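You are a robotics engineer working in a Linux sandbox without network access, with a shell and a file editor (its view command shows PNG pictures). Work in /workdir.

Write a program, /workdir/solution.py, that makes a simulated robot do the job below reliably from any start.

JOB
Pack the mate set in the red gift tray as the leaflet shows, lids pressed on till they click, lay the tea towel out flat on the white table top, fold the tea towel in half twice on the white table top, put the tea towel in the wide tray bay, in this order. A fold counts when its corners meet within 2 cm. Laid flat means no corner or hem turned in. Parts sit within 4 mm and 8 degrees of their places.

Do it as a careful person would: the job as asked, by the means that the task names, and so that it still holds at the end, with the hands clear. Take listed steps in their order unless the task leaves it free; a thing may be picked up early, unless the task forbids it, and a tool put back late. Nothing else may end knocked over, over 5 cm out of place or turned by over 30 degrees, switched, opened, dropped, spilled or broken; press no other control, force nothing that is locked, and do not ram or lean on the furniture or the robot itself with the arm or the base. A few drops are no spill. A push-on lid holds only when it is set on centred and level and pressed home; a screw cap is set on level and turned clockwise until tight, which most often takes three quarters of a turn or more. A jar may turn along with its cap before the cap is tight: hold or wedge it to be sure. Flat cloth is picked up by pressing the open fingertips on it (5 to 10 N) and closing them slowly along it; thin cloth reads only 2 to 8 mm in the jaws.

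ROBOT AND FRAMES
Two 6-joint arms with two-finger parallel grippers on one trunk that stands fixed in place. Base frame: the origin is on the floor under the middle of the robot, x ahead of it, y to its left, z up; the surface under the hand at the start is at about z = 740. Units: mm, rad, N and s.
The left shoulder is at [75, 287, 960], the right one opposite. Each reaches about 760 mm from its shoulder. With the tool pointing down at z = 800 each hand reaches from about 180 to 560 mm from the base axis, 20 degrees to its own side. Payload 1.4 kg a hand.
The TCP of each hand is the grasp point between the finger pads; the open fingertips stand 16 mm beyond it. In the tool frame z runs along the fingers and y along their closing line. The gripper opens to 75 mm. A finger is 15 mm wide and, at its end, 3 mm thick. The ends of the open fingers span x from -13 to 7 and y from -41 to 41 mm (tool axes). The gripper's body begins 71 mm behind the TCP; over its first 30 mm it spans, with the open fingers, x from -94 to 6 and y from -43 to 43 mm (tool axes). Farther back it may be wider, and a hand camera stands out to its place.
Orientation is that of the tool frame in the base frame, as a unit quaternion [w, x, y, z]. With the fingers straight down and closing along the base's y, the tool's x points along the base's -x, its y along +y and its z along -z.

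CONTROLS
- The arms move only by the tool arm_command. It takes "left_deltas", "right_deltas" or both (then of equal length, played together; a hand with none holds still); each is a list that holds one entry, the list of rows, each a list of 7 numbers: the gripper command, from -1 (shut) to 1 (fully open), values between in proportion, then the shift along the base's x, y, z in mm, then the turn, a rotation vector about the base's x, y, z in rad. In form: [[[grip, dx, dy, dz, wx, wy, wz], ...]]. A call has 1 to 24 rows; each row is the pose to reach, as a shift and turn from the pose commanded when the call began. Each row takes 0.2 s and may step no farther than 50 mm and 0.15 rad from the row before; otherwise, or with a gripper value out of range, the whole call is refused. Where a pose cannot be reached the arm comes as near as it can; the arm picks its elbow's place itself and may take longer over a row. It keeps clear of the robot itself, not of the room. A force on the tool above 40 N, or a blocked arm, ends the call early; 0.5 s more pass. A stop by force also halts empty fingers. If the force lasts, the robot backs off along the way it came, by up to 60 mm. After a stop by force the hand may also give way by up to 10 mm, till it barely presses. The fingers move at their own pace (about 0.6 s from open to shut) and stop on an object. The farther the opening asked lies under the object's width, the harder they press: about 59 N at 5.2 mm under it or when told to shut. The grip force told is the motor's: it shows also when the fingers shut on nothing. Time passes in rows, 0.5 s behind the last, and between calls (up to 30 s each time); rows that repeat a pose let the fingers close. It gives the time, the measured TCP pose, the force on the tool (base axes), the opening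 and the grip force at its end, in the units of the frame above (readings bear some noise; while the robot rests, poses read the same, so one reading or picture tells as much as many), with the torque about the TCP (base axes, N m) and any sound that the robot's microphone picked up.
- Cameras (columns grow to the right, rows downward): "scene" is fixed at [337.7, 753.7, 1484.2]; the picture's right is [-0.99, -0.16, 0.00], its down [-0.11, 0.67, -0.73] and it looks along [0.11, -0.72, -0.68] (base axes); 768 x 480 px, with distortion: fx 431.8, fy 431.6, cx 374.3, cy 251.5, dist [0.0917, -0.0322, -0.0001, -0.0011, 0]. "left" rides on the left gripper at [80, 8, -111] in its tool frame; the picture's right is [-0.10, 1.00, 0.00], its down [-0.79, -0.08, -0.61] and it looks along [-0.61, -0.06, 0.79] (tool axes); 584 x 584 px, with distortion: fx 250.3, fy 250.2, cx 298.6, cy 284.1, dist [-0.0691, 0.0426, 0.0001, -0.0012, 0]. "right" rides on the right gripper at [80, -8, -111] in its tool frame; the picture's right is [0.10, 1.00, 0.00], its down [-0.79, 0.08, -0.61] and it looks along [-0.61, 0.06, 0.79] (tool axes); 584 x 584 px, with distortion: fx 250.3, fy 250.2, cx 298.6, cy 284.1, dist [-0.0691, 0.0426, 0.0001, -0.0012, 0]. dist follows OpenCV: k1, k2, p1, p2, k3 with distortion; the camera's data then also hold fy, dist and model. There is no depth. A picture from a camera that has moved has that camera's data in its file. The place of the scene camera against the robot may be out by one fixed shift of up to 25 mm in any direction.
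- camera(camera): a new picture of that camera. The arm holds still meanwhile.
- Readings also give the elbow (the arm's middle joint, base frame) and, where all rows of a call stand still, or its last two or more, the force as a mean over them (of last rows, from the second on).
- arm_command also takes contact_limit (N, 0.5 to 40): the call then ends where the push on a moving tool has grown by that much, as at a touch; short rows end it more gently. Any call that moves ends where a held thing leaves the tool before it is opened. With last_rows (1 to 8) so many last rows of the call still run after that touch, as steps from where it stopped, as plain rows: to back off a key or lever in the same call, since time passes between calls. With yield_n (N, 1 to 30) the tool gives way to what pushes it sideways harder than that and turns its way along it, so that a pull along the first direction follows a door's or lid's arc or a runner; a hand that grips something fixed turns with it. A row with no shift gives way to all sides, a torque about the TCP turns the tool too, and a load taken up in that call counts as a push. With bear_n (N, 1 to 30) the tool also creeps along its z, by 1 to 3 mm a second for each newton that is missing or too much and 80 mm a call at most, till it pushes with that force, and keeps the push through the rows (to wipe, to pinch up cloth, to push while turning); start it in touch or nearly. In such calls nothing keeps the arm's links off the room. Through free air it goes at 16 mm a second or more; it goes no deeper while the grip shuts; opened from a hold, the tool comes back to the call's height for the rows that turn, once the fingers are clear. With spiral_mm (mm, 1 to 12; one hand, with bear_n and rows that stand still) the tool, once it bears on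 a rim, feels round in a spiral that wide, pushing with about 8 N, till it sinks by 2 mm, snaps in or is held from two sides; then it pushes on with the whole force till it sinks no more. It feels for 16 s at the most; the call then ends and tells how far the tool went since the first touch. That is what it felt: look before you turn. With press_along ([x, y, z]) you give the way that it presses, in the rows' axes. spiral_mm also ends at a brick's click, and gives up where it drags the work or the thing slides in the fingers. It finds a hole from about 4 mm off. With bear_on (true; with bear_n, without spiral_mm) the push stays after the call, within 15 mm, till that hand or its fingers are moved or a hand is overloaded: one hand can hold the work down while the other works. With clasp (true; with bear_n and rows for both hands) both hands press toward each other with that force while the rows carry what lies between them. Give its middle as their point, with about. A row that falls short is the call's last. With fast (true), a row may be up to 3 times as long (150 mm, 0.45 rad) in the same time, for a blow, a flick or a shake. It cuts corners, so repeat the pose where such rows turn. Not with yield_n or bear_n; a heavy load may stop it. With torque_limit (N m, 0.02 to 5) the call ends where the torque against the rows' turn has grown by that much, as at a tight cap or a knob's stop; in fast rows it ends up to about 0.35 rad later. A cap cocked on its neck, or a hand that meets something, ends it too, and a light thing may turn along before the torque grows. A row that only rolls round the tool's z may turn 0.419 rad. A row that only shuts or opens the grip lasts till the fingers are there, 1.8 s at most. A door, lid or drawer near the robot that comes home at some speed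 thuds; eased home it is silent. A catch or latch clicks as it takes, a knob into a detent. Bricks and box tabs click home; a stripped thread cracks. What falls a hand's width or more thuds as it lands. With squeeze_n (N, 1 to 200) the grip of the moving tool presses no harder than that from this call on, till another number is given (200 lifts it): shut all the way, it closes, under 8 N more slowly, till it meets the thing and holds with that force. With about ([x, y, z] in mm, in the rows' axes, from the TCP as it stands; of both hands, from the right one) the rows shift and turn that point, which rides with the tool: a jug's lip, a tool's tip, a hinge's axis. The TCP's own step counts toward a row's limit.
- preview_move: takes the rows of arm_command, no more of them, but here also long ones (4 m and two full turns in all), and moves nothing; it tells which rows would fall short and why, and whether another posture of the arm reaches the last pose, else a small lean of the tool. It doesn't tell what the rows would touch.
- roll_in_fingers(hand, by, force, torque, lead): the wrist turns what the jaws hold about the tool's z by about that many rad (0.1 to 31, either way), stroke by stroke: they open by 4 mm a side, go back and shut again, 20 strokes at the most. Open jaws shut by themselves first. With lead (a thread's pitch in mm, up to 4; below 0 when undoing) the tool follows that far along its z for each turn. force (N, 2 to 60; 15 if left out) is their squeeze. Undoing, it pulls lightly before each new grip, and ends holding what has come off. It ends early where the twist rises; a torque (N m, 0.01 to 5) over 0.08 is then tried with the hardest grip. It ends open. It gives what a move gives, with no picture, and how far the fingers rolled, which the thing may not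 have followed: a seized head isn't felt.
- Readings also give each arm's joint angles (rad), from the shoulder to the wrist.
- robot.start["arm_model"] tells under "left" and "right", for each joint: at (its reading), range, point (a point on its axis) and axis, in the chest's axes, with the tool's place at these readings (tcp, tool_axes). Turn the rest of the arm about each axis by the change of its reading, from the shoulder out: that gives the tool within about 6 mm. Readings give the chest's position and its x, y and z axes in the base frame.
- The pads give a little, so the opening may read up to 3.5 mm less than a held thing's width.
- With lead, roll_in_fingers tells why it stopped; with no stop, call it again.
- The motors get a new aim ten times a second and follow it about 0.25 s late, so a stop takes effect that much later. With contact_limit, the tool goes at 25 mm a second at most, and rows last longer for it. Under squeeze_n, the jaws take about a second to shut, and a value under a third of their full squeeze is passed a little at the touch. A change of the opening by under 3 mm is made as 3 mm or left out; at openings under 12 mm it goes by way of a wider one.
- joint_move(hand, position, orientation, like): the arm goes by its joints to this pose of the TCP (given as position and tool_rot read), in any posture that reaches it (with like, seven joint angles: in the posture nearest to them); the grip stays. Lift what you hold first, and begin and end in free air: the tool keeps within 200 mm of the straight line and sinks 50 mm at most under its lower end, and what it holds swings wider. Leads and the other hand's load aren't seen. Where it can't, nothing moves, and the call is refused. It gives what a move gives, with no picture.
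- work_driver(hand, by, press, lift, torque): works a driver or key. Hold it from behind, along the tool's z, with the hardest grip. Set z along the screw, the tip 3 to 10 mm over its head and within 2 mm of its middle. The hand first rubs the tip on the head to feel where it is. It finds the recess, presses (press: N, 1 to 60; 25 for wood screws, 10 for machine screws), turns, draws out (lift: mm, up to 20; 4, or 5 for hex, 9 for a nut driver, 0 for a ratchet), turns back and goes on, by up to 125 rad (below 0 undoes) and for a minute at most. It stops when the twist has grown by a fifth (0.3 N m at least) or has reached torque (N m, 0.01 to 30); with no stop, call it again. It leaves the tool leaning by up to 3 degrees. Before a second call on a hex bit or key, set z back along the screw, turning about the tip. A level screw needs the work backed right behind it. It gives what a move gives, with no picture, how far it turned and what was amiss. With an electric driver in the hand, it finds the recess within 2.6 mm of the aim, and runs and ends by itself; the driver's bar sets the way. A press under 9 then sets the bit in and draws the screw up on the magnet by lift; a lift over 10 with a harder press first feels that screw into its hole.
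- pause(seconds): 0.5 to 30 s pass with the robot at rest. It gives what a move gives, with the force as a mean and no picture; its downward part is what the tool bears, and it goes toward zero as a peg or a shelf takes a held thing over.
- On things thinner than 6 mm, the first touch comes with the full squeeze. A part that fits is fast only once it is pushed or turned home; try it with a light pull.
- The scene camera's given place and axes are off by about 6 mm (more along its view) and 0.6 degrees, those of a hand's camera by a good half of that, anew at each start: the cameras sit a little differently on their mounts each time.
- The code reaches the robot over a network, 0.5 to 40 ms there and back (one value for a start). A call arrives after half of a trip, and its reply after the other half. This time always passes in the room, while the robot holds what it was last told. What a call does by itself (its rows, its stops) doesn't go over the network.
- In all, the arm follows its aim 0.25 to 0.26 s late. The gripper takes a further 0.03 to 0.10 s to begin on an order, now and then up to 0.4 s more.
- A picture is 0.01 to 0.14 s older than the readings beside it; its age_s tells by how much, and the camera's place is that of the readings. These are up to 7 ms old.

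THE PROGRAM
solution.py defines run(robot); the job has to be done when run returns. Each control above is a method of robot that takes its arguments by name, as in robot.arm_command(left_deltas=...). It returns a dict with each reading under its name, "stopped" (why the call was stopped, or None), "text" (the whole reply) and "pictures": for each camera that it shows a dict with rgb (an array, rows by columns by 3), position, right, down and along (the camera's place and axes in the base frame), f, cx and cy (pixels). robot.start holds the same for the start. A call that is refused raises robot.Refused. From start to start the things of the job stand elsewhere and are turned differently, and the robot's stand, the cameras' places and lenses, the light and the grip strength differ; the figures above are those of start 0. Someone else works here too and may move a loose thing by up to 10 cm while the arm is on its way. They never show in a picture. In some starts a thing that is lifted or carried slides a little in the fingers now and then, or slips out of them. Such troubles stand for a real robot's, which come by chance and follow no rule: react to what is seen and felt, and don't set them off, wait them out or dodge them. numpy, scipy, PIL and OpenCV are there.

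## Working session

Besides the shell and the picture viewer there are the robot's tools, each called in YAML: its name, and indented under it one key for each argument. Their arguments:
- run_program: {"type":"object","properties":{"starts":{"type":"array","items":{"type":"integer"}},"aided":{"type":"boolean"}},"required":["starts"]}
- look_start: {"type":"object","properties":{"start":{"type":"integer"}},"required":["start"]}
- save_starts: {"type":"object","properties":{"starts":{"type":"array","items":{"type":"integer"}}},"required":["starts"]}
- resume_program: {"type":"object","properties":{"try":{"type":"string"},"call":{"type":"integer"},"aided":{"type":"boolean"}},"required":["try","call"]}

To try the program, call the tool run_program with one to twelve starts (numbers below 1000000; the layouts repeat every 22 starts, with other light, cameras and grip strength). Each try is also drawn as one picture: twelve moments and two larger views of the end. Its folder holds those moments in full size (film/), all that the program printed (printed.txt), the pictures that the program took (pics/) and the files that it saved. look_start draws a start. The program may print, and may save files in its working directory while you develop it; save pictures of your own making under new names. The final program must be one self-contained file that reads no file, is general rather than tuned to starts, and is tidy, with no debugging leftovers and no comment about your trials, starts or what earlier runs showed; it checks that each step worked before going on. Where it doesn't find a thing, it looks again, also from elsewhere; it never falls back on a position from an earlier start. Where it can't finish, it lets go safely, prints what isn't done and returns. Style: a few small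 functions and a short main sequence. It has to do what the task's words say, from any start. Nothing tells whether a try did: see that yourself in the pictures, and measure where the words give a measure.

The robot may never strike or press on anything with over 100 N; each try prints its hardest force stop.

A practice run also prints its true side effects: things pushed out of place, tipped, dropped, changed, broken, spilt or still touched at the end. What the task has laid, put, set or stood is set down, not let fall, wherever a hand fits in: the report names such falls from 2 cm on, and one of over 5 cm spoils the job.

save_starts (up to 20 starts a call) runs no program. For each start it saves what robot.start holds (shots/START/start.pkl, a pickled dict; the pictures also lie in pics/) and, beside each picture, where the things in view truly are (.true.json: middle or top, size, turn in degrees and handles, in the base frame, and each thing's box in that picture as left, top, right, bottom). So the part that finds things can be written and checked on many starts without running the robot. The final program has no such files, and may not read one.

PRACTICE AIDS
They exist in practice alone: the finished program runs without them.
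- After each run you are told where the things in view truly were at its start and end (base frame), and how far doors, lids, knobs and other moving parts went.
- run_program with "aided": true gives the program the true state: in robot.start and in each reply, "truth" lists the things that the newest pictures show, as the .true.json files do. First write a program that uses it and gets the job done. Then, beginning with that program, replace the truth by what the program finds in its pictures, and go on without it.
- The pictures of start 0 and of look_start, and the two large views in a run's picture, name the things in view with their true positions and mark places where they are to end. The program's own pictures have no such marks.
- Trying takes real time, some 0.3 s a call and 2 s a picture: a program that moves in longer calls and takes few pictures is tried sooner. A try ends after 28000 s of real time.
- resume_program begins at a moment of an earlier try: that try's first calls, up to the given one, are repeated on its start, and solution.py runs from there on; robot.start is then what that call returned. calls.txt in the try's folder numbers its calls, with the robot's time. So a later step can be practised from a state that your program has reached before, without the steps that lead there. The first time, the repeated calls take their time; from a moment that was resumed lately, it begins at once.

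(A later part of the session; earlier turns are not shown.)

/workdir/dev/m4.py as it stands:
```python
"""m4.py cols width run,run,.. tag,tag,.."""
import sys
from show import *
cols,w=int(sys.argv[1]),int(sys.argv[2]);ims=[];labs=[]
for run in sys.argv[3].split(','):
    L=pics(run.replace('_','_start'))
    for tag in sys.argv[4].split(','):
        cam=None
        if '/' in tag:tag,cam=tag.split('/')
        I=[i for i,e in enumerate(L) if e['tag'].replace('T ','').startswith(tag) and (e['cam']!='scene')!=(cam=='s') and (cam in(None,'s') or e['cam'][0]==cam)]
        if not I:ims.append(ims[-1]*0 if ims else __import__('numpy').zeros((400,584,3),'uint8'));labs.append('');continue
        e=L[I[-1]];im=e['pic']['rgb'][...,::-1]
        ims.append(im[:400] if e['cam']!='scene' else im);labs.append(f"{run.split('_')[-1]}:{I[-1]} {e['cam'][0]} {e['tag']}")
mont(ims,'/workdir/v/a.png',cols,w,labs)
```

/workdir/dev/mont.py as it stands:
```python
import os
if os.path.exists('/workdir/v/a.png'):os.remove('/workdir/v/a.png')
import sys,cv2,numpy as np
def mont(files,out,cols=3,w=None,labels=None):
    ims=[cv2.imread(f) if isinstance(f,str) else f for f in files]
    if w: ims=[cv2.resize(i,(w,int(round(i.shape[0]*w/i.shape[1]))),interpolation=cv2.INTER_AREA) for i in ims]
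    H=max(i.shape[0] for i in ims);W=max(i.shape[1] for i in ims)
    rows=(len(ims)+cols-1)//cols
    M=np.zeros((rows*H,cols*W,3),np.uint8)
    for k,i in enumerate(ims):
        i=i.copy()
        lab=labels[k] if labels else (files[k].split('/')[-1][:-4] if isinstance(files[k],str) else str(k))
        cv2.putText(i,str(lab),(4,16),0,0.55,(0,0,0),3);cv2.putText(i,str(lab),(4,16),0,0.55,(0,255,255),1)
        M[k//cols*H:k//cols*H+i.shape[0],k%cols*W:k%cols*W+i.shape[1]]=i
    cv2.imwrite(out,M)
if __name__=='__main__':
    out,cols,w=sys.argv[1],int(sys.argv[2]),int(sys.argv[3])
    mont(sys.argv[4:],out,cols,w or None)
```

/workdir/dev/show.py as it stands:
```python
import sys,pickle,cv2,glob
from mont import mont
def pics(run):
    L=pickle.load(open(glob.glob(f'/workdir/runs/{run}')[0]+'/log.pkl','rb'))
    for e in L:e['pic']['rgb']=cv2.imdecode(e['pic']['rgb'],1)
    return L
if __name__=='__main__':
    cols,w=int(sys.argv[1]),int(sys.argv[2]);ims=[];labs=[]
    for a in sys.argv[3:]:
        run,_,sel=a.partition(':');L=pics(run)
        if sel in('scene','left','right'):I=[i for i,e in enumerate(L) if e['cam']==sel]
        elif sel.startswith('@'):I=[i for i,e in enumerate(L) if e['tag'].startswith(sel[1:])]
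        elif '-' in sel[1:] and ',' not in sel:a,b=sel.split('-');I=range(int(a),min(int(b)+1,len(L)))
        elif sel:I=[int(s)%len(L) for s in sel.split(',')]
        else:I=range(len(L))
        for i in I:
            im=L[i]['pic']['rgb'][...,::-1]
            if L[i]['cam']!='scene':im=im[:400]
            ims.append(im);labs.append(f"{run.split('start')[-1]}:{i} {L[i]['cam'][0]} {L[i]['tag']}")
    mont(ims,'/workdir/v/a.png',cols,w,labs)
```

```bash
cd /workdir && for s in 36 37 38 39 40 41 42 43 44 45 46 47; do echo "== $s"; grep -E '^RESULT|^FLAT|^STATE|Trouble' runs/049_start$s/log.txt | grep -v -E 'RESULT (end|variant|low|laid2|hems|plan|laid )' | cut -c1-150; done
```

```text
== 36
STATE 0 (array([-297., -490., -209., -244., -274., -239.]), array([741., 741., 741., 741.]), 0.2, 819.0) []
RESULT lay near 459
STATE 1 (array([ -92., -120., -195.,  -24., -351., -133.]), array([750., 741., 741., 741.]), 0.42, 782.0) ['near']
RESULT lay near 354
STATE 2 (array([-100., -113., -265.,    8., -295.,  -23.]), array([742., 741., 741., 741.]), 0.52, 777.0) ['near', 'near']
RESULT lay near 386
STATE 3 (array([-104., -130., -299.,  -19., -249.,   -3.]), array([742., 742., 741., 741.]), 0.46, 787.0) ['near', 'near', 'near']
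    raise Trouble("the towel does not lie flat")
<run_path>.Trouble: the towel does not lie flat
== 37
STATE 0 (array([-306., -497., -241., -242., -315., -287.]), array([741., 741., 748., 741.]), 0.17, 820.0) []
STATE 1 (array([-164., -296., -211., -226., -144.,  -59.]), array([741., 741., 742., 741.]), 0.37, 793.0) ['near']
RESULT lay far 399
STATE 2 (array([ -33., -194., -179., -289., -136.,  -46.]), array([741., 741., 745., 745.]), 0.57, 771.0) ['near', 'far']
RESULT lay near 515
RESULT lay near 369
STATE 3 (array([  11.,   -3., -104.,    5.,  -53.,   -2.]), array([741., 742., 741., 748.]), 0.88, 767.0) ['near', 'far', 'near']
    raise Trouble("the towel does not lie flat")
<run_path>.Trouble: the towel does not lie flat
== 38
STATE 0 (array([-298., -488., -227., -231., -292., -266.]), array([741., 741., 741., 741.]), 0.18, 815.0) []
RESULT lay near 381
STATE 1 (array([  1., -17., -16., -27., -30., -27.]), array([741., 743., 741., 741.]), 0.93, 757.0) ['near']
RESULT lay far 387
STATE 2 (array([ 12.,   9., -17.,   2.,  -6.,   4.]), array([741., 741., 745., 741.]), 0.98, 757.0) ['near', 'far']
FLAT 2 True
RESULT fold1 done 03:[-5,-31,13] 12:[-2,26,2] 32:[-12,469,6] max 469
RESULT edge 703.0389604423638 way 145 03:[3,-16,1] 12:[-1,1,2] 32:[-14,472,1] max 472
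RESULT edge 703.0389604423638 way 8 03:[2,-15,2] 12:[-1,1,2] 32:[2,476,0] max 476
RESULT edge 703.0389604423638 way 1 03:[3,-13,3] 12:[-1,1,2] 32:[2,475,-2] max 475
RESULT held 2.5 35 10
RESULT fold2 done 03:[4,-3,-2] 12:[0,1,2] 32:[0,10,6] max 12 757.0
RESULT turned 53 03:[-3,-4,-1] 12:[1,0,2] 32:[10,1,6] max 12
RESULT turned 7 03:[-3,-3,-1] 12:[1,1,2] 32:[10,1,6] max 12
RESULT turned 5 03:[-3,-4,-1] 12:[0,1,2] 32:[9,1,6] max 11
RESULT held 55.4 35 4
    raise Trouble("the towel's overhanging edge could not be gripped")
<run_path>.Trouble: the towel's overhanging edge could not be gripped
== 39
STATE 0 (array([-298., -488., -225., -228., -291., -259.]), array([741., 741., 746., 741.]), 0.18, 823.0) []
STATE 1 (array([-298., -488., -221., -232., -286., -258.]), array([741., 741., 743., 748.]), 0.18, 822.0) ['near']
STATE 2 (array([-298., -488., -221., -232., -286., -258.]), array([741., 741., 743., 748.]), 0.18, 822.0) ['near', 'near']
RESULT lay near 341
STATE 3 (array([-110., -366.,  -60., -116., -252., -348.]), array([747., 753., 741., 741.]), 0.59, 777.0) ['near', 'near', 'near']
    raise Trouble("the towel does not lie flat")
<run_path>.Trouble: the towel does not lie flat
== 40
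STATE 0 (array([-310., -482., -224., -240., -301., -261.]), array([741., 741., 750., 741.]), 0.19, 821.0) []
RESULT lay near 382
STATE 1 (array([ 10.,   9., -15.,   1.,  -4.,   6.]), array([741., 743., 741., 748.]), 0.97, 752.0) ['near']
FLAT 1 False
RESULT fold1 done 03:[-11,-20,16] 12:[-3,35,2] 32:[19,467,0] max 467
RESULT edge 703.5562102038691 way 149 03:[-9,4,0] 12:[-1,4,4] 32:[23,474,0] max 478
RESULT edge 703.5562102038691 way 20 03:[-7,3,2] 12:[-1,4,4] 32:[28,473,0] max 476
RESULT edge 703.5562102038691 way 5 03:[-7,3,1] 12:[-2,4,4] 32:[28,473,0] max 476
RESULT held 2.3 35 10
RESULT fold2 done 03:[-4,-10,-3] 12:[-2,4,5] 32:[0,19,11] max 22 763.0
RESULT turned 61 03:[8,-7,-3] 12:[-5,0,5] 32:[-18,8,12] max 23
RESULT turned 7 03:[7,-8,-4] 12:[-5,0,5] 32:[-17,9,12] max 23
RESULT turned 4 03:[7,-8,-4] 12:[-5,0,5] 32:[-17,9,12] max 23
RESULT held 4.9 35 40
RESULT carried 03:[-2,5,-16] 12:[-24,-21,-11] 32:[-11,-35,23] max 43
RESULT on rim 03:[6,-8,-8] 12:[6,7,4] 32:[-3,15,16] max 22
RESULT bay [  0.6 -87.3] 0 03:[4,-7,-8] 12:[6,7,4] 32:[-1,13,17] max 21 800.0
RESULT bay [ 0.6 -3.4] 0 03:[5,-8,-5] 12:[7,6,4] 32:[-2,13,12] max 18 803.0
RESULT place [[111, 17, 8], [115, 18, 5], [108, 12, 1], [106, 25, 13]] [-9.1 31.  18. ]
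== 41
STATE 0 (array([-300., -477., -228., -248., -296., -247.]), array([741., 741., 741., 741.]), 0.18, 813.0) []
RESULT lay near 377
STATE 1 (array([ 6.,  7., -9.,  2., -2.,  5.]), array([741., 741., 741., 744.]), 0.97, 751.0) ['near']
FLAT 1 True
RESULT fold1 done 03:[8,-46,18] 12:[-19,12,4] 32:[-58,469,0] max 473
RESULT edge 699.8657005313069 way 123 03:[23,-23,0] 12:[-20,-22,0] 32:[-55,474,0] max 497
RESULT edge 699.8657005313069 way 1 03:[23,-16,16] 12:[-21,-22,0] 32:[-46,464,-23] max 487
RESULT held 3.1 35 10
RESULT fold2 done 03:[25,14,2] 12:[-21,-21,0] 32:[-25,-51,0] max 57 769.0
RESULT turned 67 03:[-3,27,2] 12:[13,-28,0] 32:[37,-38,0] max 53
RESULT turned 5 03:[-3,27,2] 12:[13,-27,0] 32:[37,-37,0] max 52
RESULT held 59.5 35 40
    raise Trouble("the towel's overhanging edge could not be gripped")
<run_path>.Trouble: the towel's overhanging edge could not be gripped
== 42
STATE 0 (array([-311., -503., -231., -235., -310., -279.]), array([741., 741., 746., 741.]), 0.16, 823.0) []
RESULT lay near 561
RESULT lay near 382
STATE 1 (array([  -1.,  -42., -100.,  -82.,  -52.,    7.]), array([748., 747., 749., 742.]), 0.78, 765.0) ['near']
RESULT lay far 392
STATE 2 (array([10., 12.,  5.,  0.,  7.,  9.]), array([741., 742., 745., 742.]), 1.0, 749.0) ['near', 'far']
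FLAT 2 True
RESULT fold1 done 03:[-2,-30,-2] 12:[15,6,-21] 32:[-19,-432,-19] max 469
RESULT edge 700.3028588417744 way 132 03:[-7,-30,-9] 12:[15,9,-7] 32:[-11,-427,2] max 467
RESULT edge 700.3028588417744 way 6 03:[-9,-29,-10] 12:[18,6,-7] 32:[-20,-434,3] max 471
RESULT edge 700.3028588417744 way 2 03:[-9,-30,-10] 12:[17,6,-8] 32:[-19,-434,3] max 472
RESULT held 2.4 35 10
RESULT fold2 done 03:[-9,-29,-8] 12:[13,-3,6] 32:[3,23,-13] max 34 775.0
RESULT turned 89 03:[-24,-33,-4] 12:[7,-9,2] 32:[20,-2,-16] max 41
RESULT turned 7 03:[-23,-32,-4] 12:[6,-9,2] 32:[20,-2,-16] max 40
RESULT turned -10 03:[-23,-33,-4] 12:[7,-9,2] 32:[20,-2,-16] max 40
RESULT turned 7 03:[-24,-32,-5] 12:[7,-9,1] 32:[21,-2,-16] max 40
RESULT held 56.5 35 4
    raise Trouble("the towel's overhanging edge could not be gripped")
<run_path>.Trouble: the towel's overhanging edge could not be gripped
== 43
STATE 0 (array([-300., -481., -227., -243., -295., -260.]), array([741., 741., 741., 741.]), 0.19, 819.0) []
RESULT lay near 386
STATE 1 (array([ -41.,  -68., -135.,    3.,  -82.,  -39.]), array([741., 744., 741., 741.]), 0.87, 773.0) ['near']
RESULT lay far 381
STATE 2 (array([  6.,   7., -10.,   3., -21., -17.]), array([741., 743., 741., 741.]), 0.99, 755.0) ['near', 'far']
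FLAT 2 True
RESULT fold1 done 03:[10,-36,-4] 12:[-6,27,2] 32:[-23,469,19] max 470
RESULT edge 700.7352254347469 way 165 03:[3,-7,0] 12:[-8,-2,3] 32:[-21,474,3] max 476
RESULT edge 700.7352254347469 way 1 03:[4,-6,0] 12:[-7,-2,3] 32:[0,476,2] max 478
RESULT held 1.6 35 4
RESULT fold2 done 03:[-30,177,26] 12:[-5,-2,3] 32:[-8,19,4] max 203 778.0
RESULT turned 59 03:[176,54,26] 12:[-2,5,3] 32:[24,20,4] max 215
RESULT turned 7 03:[180,35,25] 12:[-3,5,3] 32:[25,17,5] max 215
RESULT turned 5 03:[181,34,25] 12:[-3,5,3] 32:[25,17,5] max 216
RESULT held 58.8 35 4
    raise Trouble("the towel's overhanging edge could not be gripped")
<run_path>.Trouble: the towel's overhanging edge could not be gripped
== 44
STATE 0 (array([-298., -484., -233., -240., -300., -270.]), array([741., 741., 749., 741.]), 0.17, 822.0) []
RESULT lay near 378
STATE 1 (array([  5.,  10., -18.,   3., -26., -13.]), array([741., 741., 741., 741.]), 0.96, 756.0) ['near']
FLAT 1 True
RESULT fold1 done 03:[-3,-23,12] 12:[-5,35,2] 32:[6,471,0] max 471
RESULT edge 700.8604299983724 way 128 03:[2,2,6] 12:[-4,2,2] 32:[14,475,0] max 477
RESULT edge 700.8604299983724 way 6 03:[2,2,5] 12:[-3,2,2] 32:[22,472,0] max 475
RESULT edge 700.8604299983724 way 1 03:[2,2,6] 12:[-3,2,2] 32:[21,472,-1] max 475
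RESULT held 2.3 35 7
RESULT fold2 done 03:[1,-7,-3] 12:[-4,2,2] 32:[-4,12,8] max 15 760.0
RESULT turned 79 03:[7,-3,-4] 12:[-3,-2,2] 32:[-12,8,8] max 16
RESULT turned 14 03:[7,-4,-4] 12:[-3,-1,2] 32:[-11,11,8] max 17
RESULT turned 3 03:[6,-5,-4] 12:[-3,-1,2] 32:[-10,13,8] max 18
RESULT held 53.8 35 40
    raise Trouble("the towel's overhanging edge could not be gripped")
<run_path>.Trouble: the towel's overhanging edge could not be gripped
== 45
STATE 0 (array([-319., -494., -235., -247., -322., -274.]), array([741., 741., 759., 741.]), 0.16, 825.0) []
RESULT lay near 522
RESULT lay near 285
STATE 1 (array([-249., -181.,  -24.,  -95., -200., -136.]), array([758., 741., 744., 742.]), 0.65, 770.0) ['near']
RESULT lay near 533
RESULT lay near 394
STATE 2 (array([-219.,  -29., -105.,  -12., -446.,  -11.]), array([745., 761., 745., 747.]), 0.42, 766.0) ['near', 'near']
RESULT lay far 491
STATE 3 (array([ -77.,  -67.,  -13.,  -38., -463.,  -47.]), array([776., 773., 759., 741.]), 0.5, 778.0) ['near', 'near', 'far']
    raise Trouble("the towel does not lie flat")
<run_path>.Trouble: the towel does not lie flat
== 46
STATE 0 (array([-304., -491., -225., -235., -296., -269.]), array([741., 741., 741., 741.]), 0.18, 819.0) []
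RESULT lay near 385
STATE 1 (array([  5., -74.,  -0., -98.,  11.,  -4.]), array([741., 743., 741., 745.]), 0.92, 759.0) ['near']
RESULT lay far 391
STATE 2 (array([ 4., 11., -3.,  3., -2.,  7.]), array([741., 743., 742., 744.]), 0.98, 750.0) ['near', 'far']
FLAT 2 True
RESULT fold1 done 03:[-1,-23,4] 12:[-2,32,2] 32:[-7,472,0] max 472
RESULT edge 704.0778116209921 way 156 03:[-2,-19,5] 12:[-1,9,5] 32:[-4,469,0] max 469
RESULT edge 704.0778116209921 way 4 03:[-1,-15,13] 12:[0,9,5] 32:[23,473,-11] max 474
RESULT held 2.5 35 28
RESULT fold2 done 03:[71,-58,3] 12:[0,8,6] 32:[-68,82,4] max 107 765.0
RESULT turned 54 03:[-53,-75,3] 12:[8,1,6] 32:[77,74,4] max 107
RESULT turned 3 03:[-52,-75,3] 12:[8,2,6] 32:[76,75,4] max 107
RESULT held 59.0 35 22
    raise Trouble("the towel's overhanging edge could not be gripped")
<run_path>.Trouble: the towel's overhanging edge could not be gripped
== 47
STATE 0 (array([-303., -491., -233., -245., -304., -273.]), array([741., 741., 782., 741.]), 0.17, 825.0) []
RESULT lay near 354
STATE 1 (array([-140., -116.,    1., -138., -107.,  -13.]), array([741., 753., 742., 741.]), 0.7, 780.0) ['near']
RESULT lay far 359
STATE 2 (array([-12.,   2.,   2., -51., -38.,   6.]), array([741., 741., 743., 741.]), 0.96, 762.0) ['near', 'far']
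FLAT 2 True
    raise Trouble("the towel's corners could not be pinched")
<run_path>.Trouble: the towel's corners could not be pinched
```

```bash
cd /workdir && for s in 38 44 46 40; do echo "== $s"; grep -B9 -E '^RESULT held (5[0-9]|4\.9)' runs/049_start$s/log.txt | cut -c1-220; done; cd dev; python3 m4.py 4 400 049_38,049_44,049_40 "T turned/l,T under/l,T held/l,T fold2 done/l"
```

```text
== 38
  t398.9 r954 l n13 [330.7 543.3 727.9] e [0.1 2.8 6.8] [-0.1  0.2  0.3] F [1.4 4.1 1.1] op 74.9  
  t399.8 r957 l n2 [330.7 543.3 727.9] e [-1.  -5.   4.3] [-1.9 -0.1  0.8] F [-0.5  3.1  4.9] op 74.9  
  t400.8 r959 l n2 [330.7 543.3 727.9] e [-0.7 -4.1  3.6] [-1.4  0.3  0.5] F [-2.   0.1  5.6] op 74.9  
  t402.3 r964 l n5 [336.4 508.8 727.9] e [2.1 4.  4.3] [ 0.8 -0.4 -0.1] F [1.9 5.  5.7] op 74.9  
  t403.2 r967 l n2 [336.4 508.8 727.9] e [ 1.7 -0.9  3.1] [-0.1 -0.2  0.4] F [0.3 2.7 8.1] op 74.9  
  t404.1 r970 l n2 [336.4 508.8 727.9] e [ 1.3 -0.2  2.7] [ 0.  -0.2  0.3] F [-0.9 -0.6  8.4] op 74.9  
  t405.0 r972 l n2 [336.4 508.8 727.9] e [ 1.1 -0.2  2.3] [-0.4 -0.   0.3] F [-1.5 -0.9  9.4] op 74.9  
PIC 53 left T under [[259, 316, 745], [253, 319, 743], [253, 319, 741], [262, 319, 747]] 0.26 755.0
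  t407.6 r980 l n10 [332.4 533.2 769.3] e [  1.4 -23.4 -34.1] [-5.2 -2.   0.6] F [-0.1 -2.5 -7.7] op 55.4  
RESULT held 55.4 35 4
== 44
RESULT end [407.4 418.7 742. ] 140 width 177 prior [410.3 421.6] 141
RESULT turned 3 03:[6,-5,-4] 12:[-3,-1,2] 32:[-10,13,8] max 18
  t316.9 r887 l n16 [375.4 543.6 728.3] e [2.8 0.5 4.6] [ 0.4 -0.4  0.6] F [-2.4 -4.   2. ] op 75.0  
  t318.4 r893 l n5 [352.9 516.8 728.3] e [-1.4 -2.   3. ] [-1.4  1.   0.7] F [2.3 3.8 1.3] op 75.0  
  t319.3 r897 l n2 [352.9 516.8 728.3] e [-0.  -3.   2.9] [-0.9  0.4  0.1] F [3.1 4.9 1.8] op 75.0  
  t320.3 r900 l n2 [352.9 516.8 728.3] e [-1.1 -1.3  2.9] [-0.7  0.1  0.3] F [0.8 2.1 3.3] op 75.0  
  t321.2 r903 l n2 [352.9 516.8 728.3] e [-0.6 -2.9  2.4] [-0.6  0.7  0.3] F [-0.1  1.8  4.4] op 75.0  
PIC 46 left T under [[431, 445, 745], [432, 434, 743], [436, 435, 741], [425, 449, 750]] 0.24 763.0
  t323.8 r915 l n10 [368.8 535.7 769.7] e [-13.6 -18.9 -34. ] [-2.7  7.5  2.2] F [  2.3  -5.5 -10.6] op 53.8  
RESULT held 53.8 35 40
== 46
  t396.5 r963 l n14 [345.6 583.2 728.9] e [-0.5  3.3  7.9] [-0.3 -0.3  1. ] F [1.7 5.3 1.1] op 74.9  
  t397.5 r966 l n2 [345.6 583.2 728.9] e [-0.1 -2.2  5.7] [-1.2 -0.4  1. ] F [0.6 4.8 5. ] op 74.9  
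  t398.4 r969 l n2 [345.6 583.2 728.9] e [ 0.6 -2.6  5.2] [-0.8 -0.2  0.4] F [-2.5 -0.8  5.6] op 74.9  
  t400.0 r973 l n5 [345.6 548.2 728.9] e [4.1 2.6 5.1] [ 0.5 -0.5  0.4] F [1.5 5.  6.2] op 74.9  
  t400.9 r976 l n2 [345.6 548.2 728.9] e [3.7 1.5 4.1] [ 0.3 -0.8  0.1] F [-0.7  1.9 10. ] op 74.9  
  t401.9 r978 l n2 [345.6 548.2 728.9] e [ 1.9 -1.9  3.3] [-1.  -0.6  0.4] F [ 0.6  0.6 10.3] op 74.9  
  t402.8 r981 l n2 [345.6 548.2 728.9] e [ 1.5 -2.6  2.8] [-1.1 -0.5  0.2] F [-0.7  2.4 10.4] op 74.9  
PIC 52 left T under [[251, 370, 748], [235, 373, 747], [227, 372, 741], [308, 441, 745]] 0.26 762.0
  t405.5 r989 l n10 [345.6 572.9 770.3] e [ -0.6 -26.4 -34.4] [-5.1  0.7  0.8] F [ 3.1 -2.6 -6.1] op 59.0  
RESULT held 59.0 35 22
== 40
PIC 44 left T turned [[474, 492, 749], [479, 491, 746], [484, 491, 741], [467, 500, 753]] 0.25 764.0
RESULT end [424.  427.1 742. ] 154 width 176 prior [423.4 430.1] 154
RESULT turned 4 03:[7,-8,-4] 12:[-5,0,5] 32:[-17,9,12] max 23
  t317.1 r748 l n16 [362.4 540.3 728.3] e [0.5 1.6 3.4] [-0.6  0.2  0.9] F [0.9 3.6 0.2] op 75.0  
  t318.6 r755 l n5 [347.1 508.8 728.3] e [1.3 0.5 3.2] [ 0.2 -0.3  0.4] F [1.  3.2 0.6] op 75.0  
  t319.5 r759 l n2 [347.1 508.8 728.3] e [ 1.5 -0.7  3.2] [ 0.1 -0.3 -0.4] F [-1.2 -1.   2.6] op 75.0  
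  t320.5 r762 l n2 [347.1 508.8 728.3] e [-0.3  0.9  2.1] [-0.4  0.3  0.4] F [-0.4 -0.9  5.2] op 75.0  
PIC 45 left T under [[457, 451, 749], [462, 450, 746], [467, 449, 741], [448, 460, 753]] 0.26 765.0
  t323.1 r774 l n10 [357.9 531.1 769.7] e [ -2.6   1.5 -11.2] [ 1.  -0.1 -0.9] F [-2.4 -2.6  1.4] op 4.9  
RESULT held 4.9 35 40
```

View /workdir/v/a.png

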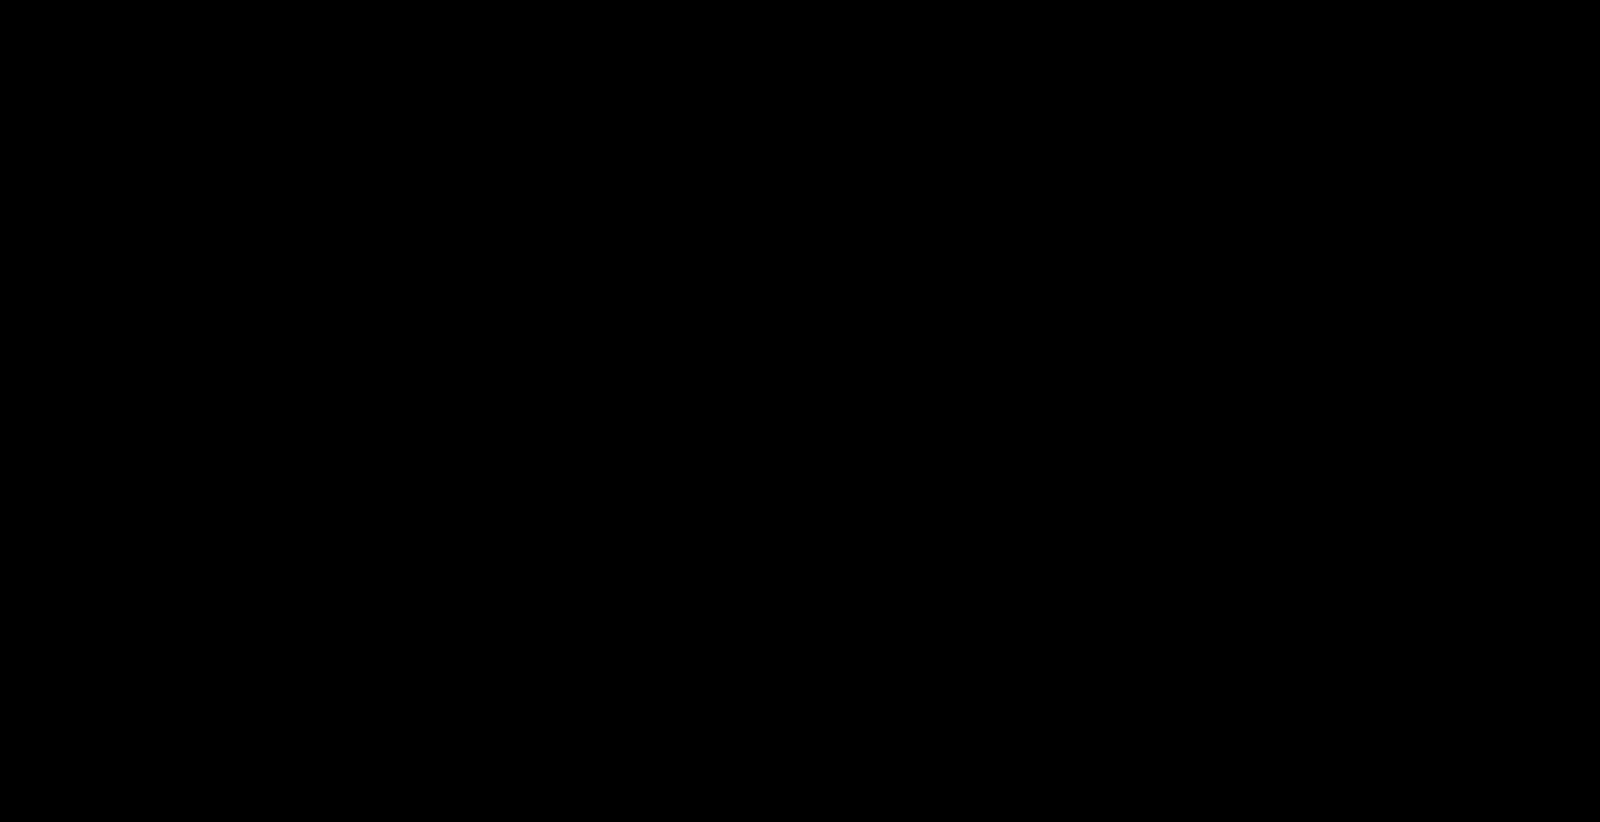

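```bash
cd /workdir/dev; cat m4.py; python3 m4.py 4 400 049_38,049_44,049_40 "turned,under,held,fold2 done"
```

```text
"""m4.py cols width run,run,.. tag,tag,.."""
import sys
from show import *
cols,w=int(sys.argv[1]),int(sys.argv[2]);ims=[];labs=[]
for run in sys.argv[3].split(','):
    L=pics(run.replace('_','_start'))
    for tag in sys.argv[4].split(','):
        cam=None
        if '/' in tag:tag,cam=tag.split('/')
        I=[i for i,e in enumerate(L) if e['tag'].replace('T ','').startswith(tag) and (e['cam']!='scene')!=(cam=='s') and (cam in(None,'s') or e['cam'][0]==cam)]
        if not I:ims.append(ims[-1]*0 if ims else __import__('numpy').zeros((400,584,3),'uint8'));labs.append('');continue
        e=L[I[-1]];im=e['pic']['rgb'][...,::-1]
        ims.append(im[:400] if e['cam']!='scene' else im);labs.append(f"{run.split('_')[-1]}:{I[-1]} {e['cam'][0]} {e['tag']}")
mont(ims,'/workdir/v/a.png',cols,w,labs)
```

View /workdir/v/a.png

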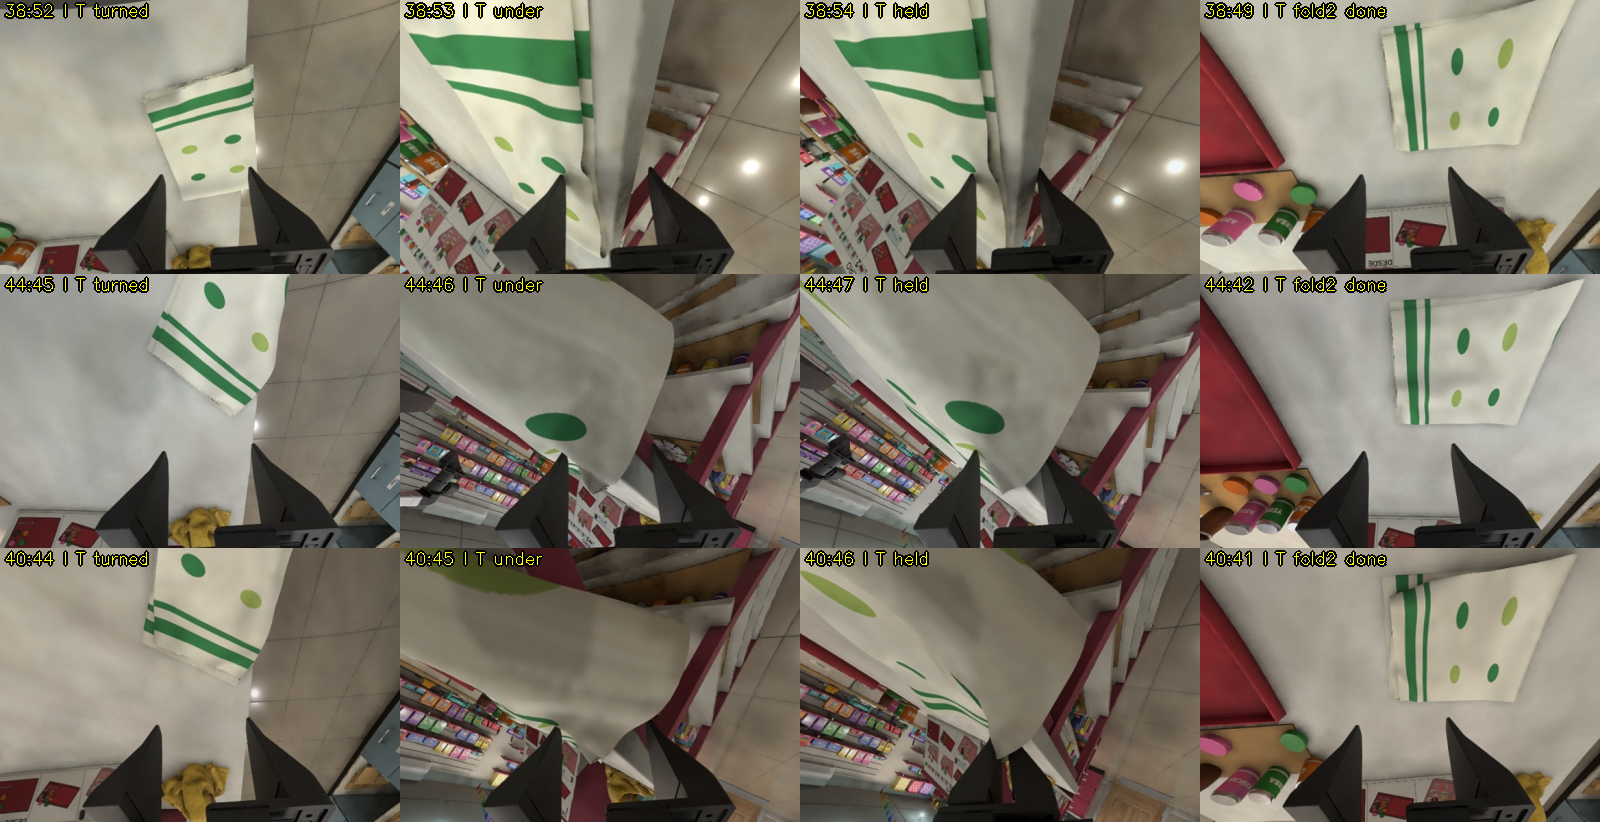

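```bash
cd /workdir/dev; python3 m4.py 6 300 049_41,049_42,049_46,049_43 "fold1 aim/r,fold1 aim/l,fold1 laid/r,fold1 laid/l,slide,aim,under,held,arc low,arc laid,fold2 done,turned"; cd ..; for s in 41 42 43 46; do grep -E '^RESULT (hems|laid )' runs/049_start$s/log.txt; done
```

```text
RESULT hems [449, 410] [460, 412]
RESULT laid 384 03:[8,-46,18] 12:[-19,12,4] 32:[-58,469,0] max 473
RESULT hems [439, None] [436, 472]
RESULT laid 424 03:[-2,-30,-2] 12:[15,6,-21] 32:[-19,-432,-19] max 469
RESULT hems [435, 402] [441, 419]
RESULT laid 383 03:[10,-36,-4] 12:[-6,27,2] 32:[-23,469,19] max 470
RESULT hems [448, None] [450, 446]
RESULT laid 398 03:[-1,-23,4] 12:[-2,32,2] 32:[-7,472,0] max 472
```

View /workdir/v/a.png

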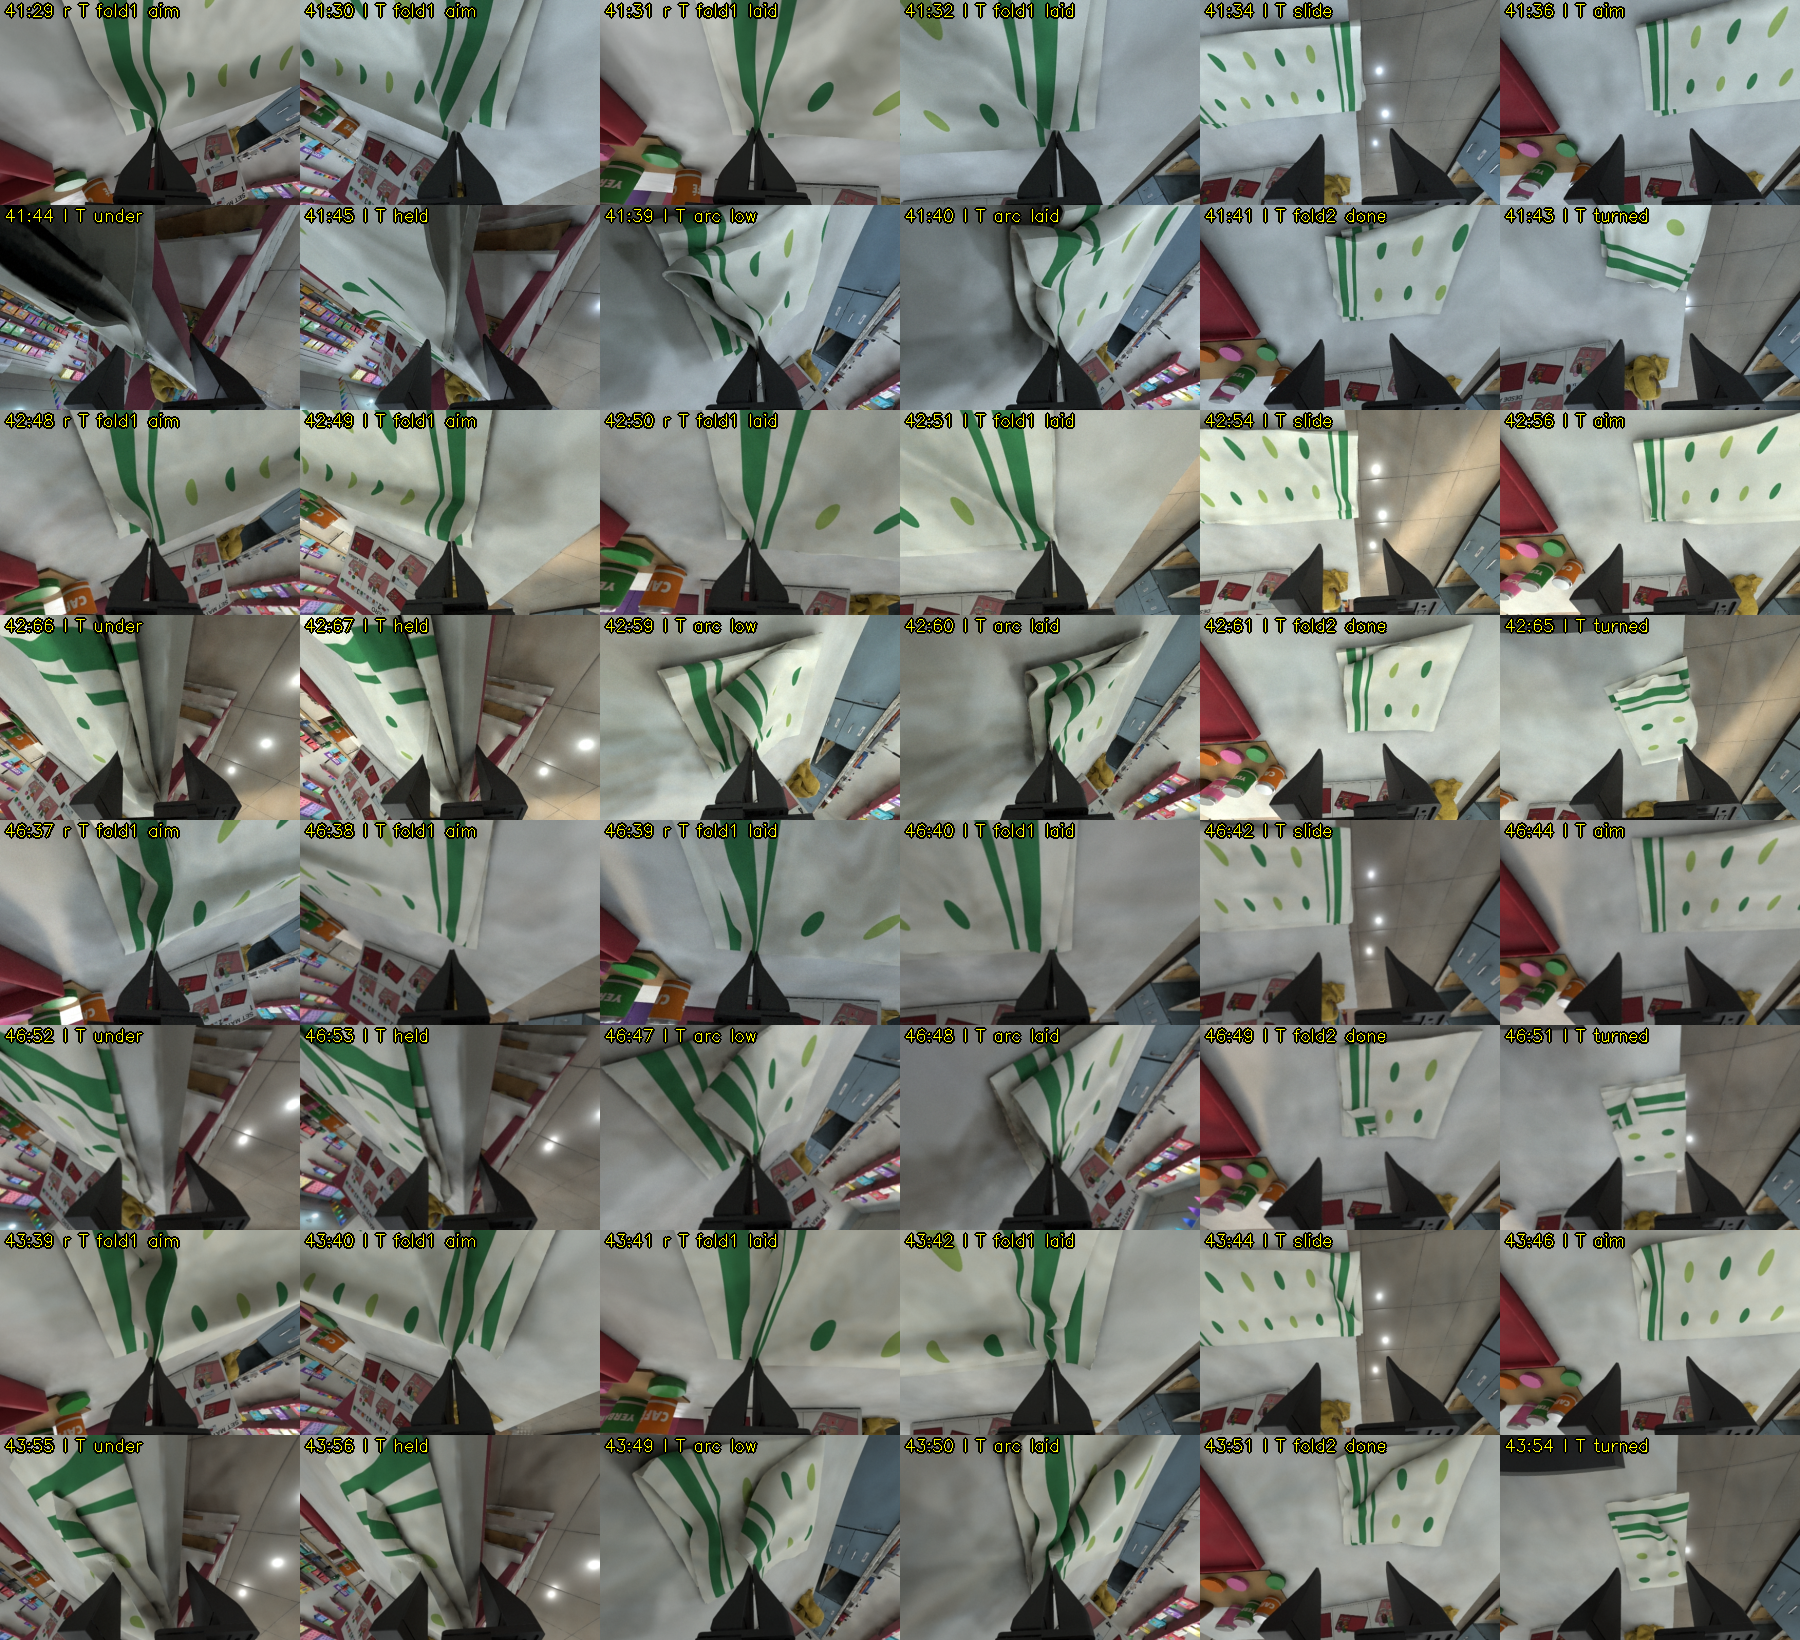

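```bash
cd /workdir; for s in 36 39 45 37; do echo == $s; grep -E '^PIC|^held|^RESULT (lay|plan)|^stripe_end|^take_end' runs/049_start$s/log.txt | grep -v -E 'cal|overview' | awk '{ if ($1=="PIC") { if ($3=="scene") printf "[%s %s] ", $2, $4 } else if ($1=="held") printf "%s; ", $0; else if ($1=="RESULT") printf "\n%s\n", $0; }'; done; cat dev/show.py
```

```text
== 36

RESULT plan far -8.0 False
held [(3.9, 14.0)]; [15 high] [16 drawn] held [(2.3, 51.2)]; [20 high] [21 drawn] held [(3.9, 51.1)]; [25 hang] 
RESULT lay near 459
[26 lay] 
RESULT plan near -0.7 False
held [(2.1, 51.0)]; held [(3.9, 50.5)]; [39 hang] 
RESULT lay near 354
[40 lay] 
RESULT plan near -1.2 False
held [(2.1, 50.4)]; held [(4.1, 5.3)]; [51 hang] 
RESULT lay near 386
[52 lay] == 39

RESULT plan far -8.0 False
held [(0.0, 40.6)]; held [(0.0, 40.7)]; held [(0.0, 41.0)]; held [(0.0, 41.4)]; 
RESULT plan far -8.0 False
held [(0.0, 41.0)]; held [(0.0, 41.1)]; held [(0.0, 40.7)]; held [(0.0, 41.0)]; 
RESULT plan far -8.0 False
held [(0.0, 40.2)]; held [(0.0, 41.1)]; held [(1.7, 52.7)]; [48 high] [49 drawn] held [(2.7, 8.4)]; [53 high] [54 drawn] held [(2.9, 6.2)]; [60 hang] 
RESULT lay near 341
[61 lay] == 45

RESULT plan far -8.0 False
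held [(3.4, 8.7)]; [15 high] [16 drawn] held [(1.8, 53.3)]; [20 high] [21 drawn] held [(2.2, 53.3)]; [25 hang] 
RESULT lay near 522
[26 lay] held [(0.0, 40.6)]; held [(0.0, 40.5)]; held [(0.0, 40.5)]; held [(1.8, 52.6)]; [33 hang] 
RESULT lay near 285
[34 lay] 
RESULT plan far -8.0 False
held [(10.7, 51.1)]; [41 high] [42 drawn] held [(1.8, 53.4)]; [46 high] [47 drawn] held [(2.2, 52.6)]; [51 hang] 
RESULT lay near 533
[52 lay] held [(2.7, 13.3)]; [57 hang] 
RESULT lay near 394
[58 lay] 
RESULT plan far 1.0 False
held [(2.9, 18.8)]; held [(2.4, 10.4)]; [69 hang] 
RESULT lay far 491
[70 lay] == 37

RESULT plan far -8.0 True
held [(4.8, 11.1)]; held [(11.2, 57.9)]; held [(0.0, 44.4)]; held [(0.9, 0.2)]; held [(0.0, 44.4)]; held [(0.0, 44.3)]; 
RESULT plan far 1.0 True
held [(0.0, 44.3)]; held [(0.0, 44.7)]; held [(0.0, 44.9)]; held [(3.6, 7.5)]; held [(8.0, 44.7)]; [46 hang] 
RESULT lay far 399
[47 lay] 
RESULT plan near 1.5 True
held [(2.3, 58.4)]; held [(0.0, 44.4)]; held [(2.3, 57.8)]; [55 hang] 
RESULT lay near 515
[56 lay] held [(2.3, 58.0)]; [59 hang] 
RESULT lay near 369
[60 lay] import sys,pickle,cv2,glob
from mont import mont
def pics(run):
    L=pickle.load(open(glob.glob(f'/workdir/runs/{run}')[0]+'/log.pkl','rb'))
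    for e in L:e['pic']['rgb']=cv2.imdecode(e['pic']['rgb'],1)
    return L
if __name__=='__main__':
    cols,w=int(sys.argv[1]),int(sys.argv[2]);ims=[];labs=[]
    for a in sys.argv[3:]:
        run,_,sel=a.partition(':');L=pics(run)
        if sel in('scene','left','right'):I=[i for i,e in enumerate(L) if e['cam']==sel]
        elif sel.startswith('@'):I=[i for i,e in enumerate(L) if e['tag'].startswith(sel[1:])]
        elif '-' in sel[1:] and ',' not in sel:a,b=sel.split('-');I=range(int(a),min(int(b)+1,len(L)))
        elif sel:I=[int(s)%len(L) for s in sel.split(',')]
        else:I=range(len(L))
        for i in I:
            im=L[i]['pic']['rgb'][...,::-1]
            if L[i]['cam']!='scene':im=im[:400]
            ims.append(im);labs.append(f"{run.split('start')[-1]}:{i} {L[i]['cam'][0]} {L[i]['tag']}")
    mont(ims,'/workdir/v/a.png',cols,w,labs)
```

```bash
cd /workdir/dev; python3 show.py 6 320 049_start36:15,16,17,18,19,20,21,22,23,24,25,26 049_start45:21,22,23,24,25,26,27,28,33,34,52,58 049_start39:12,13,14,15,48,49,50,52,53,54,60,61
```

```text
(no output)
```

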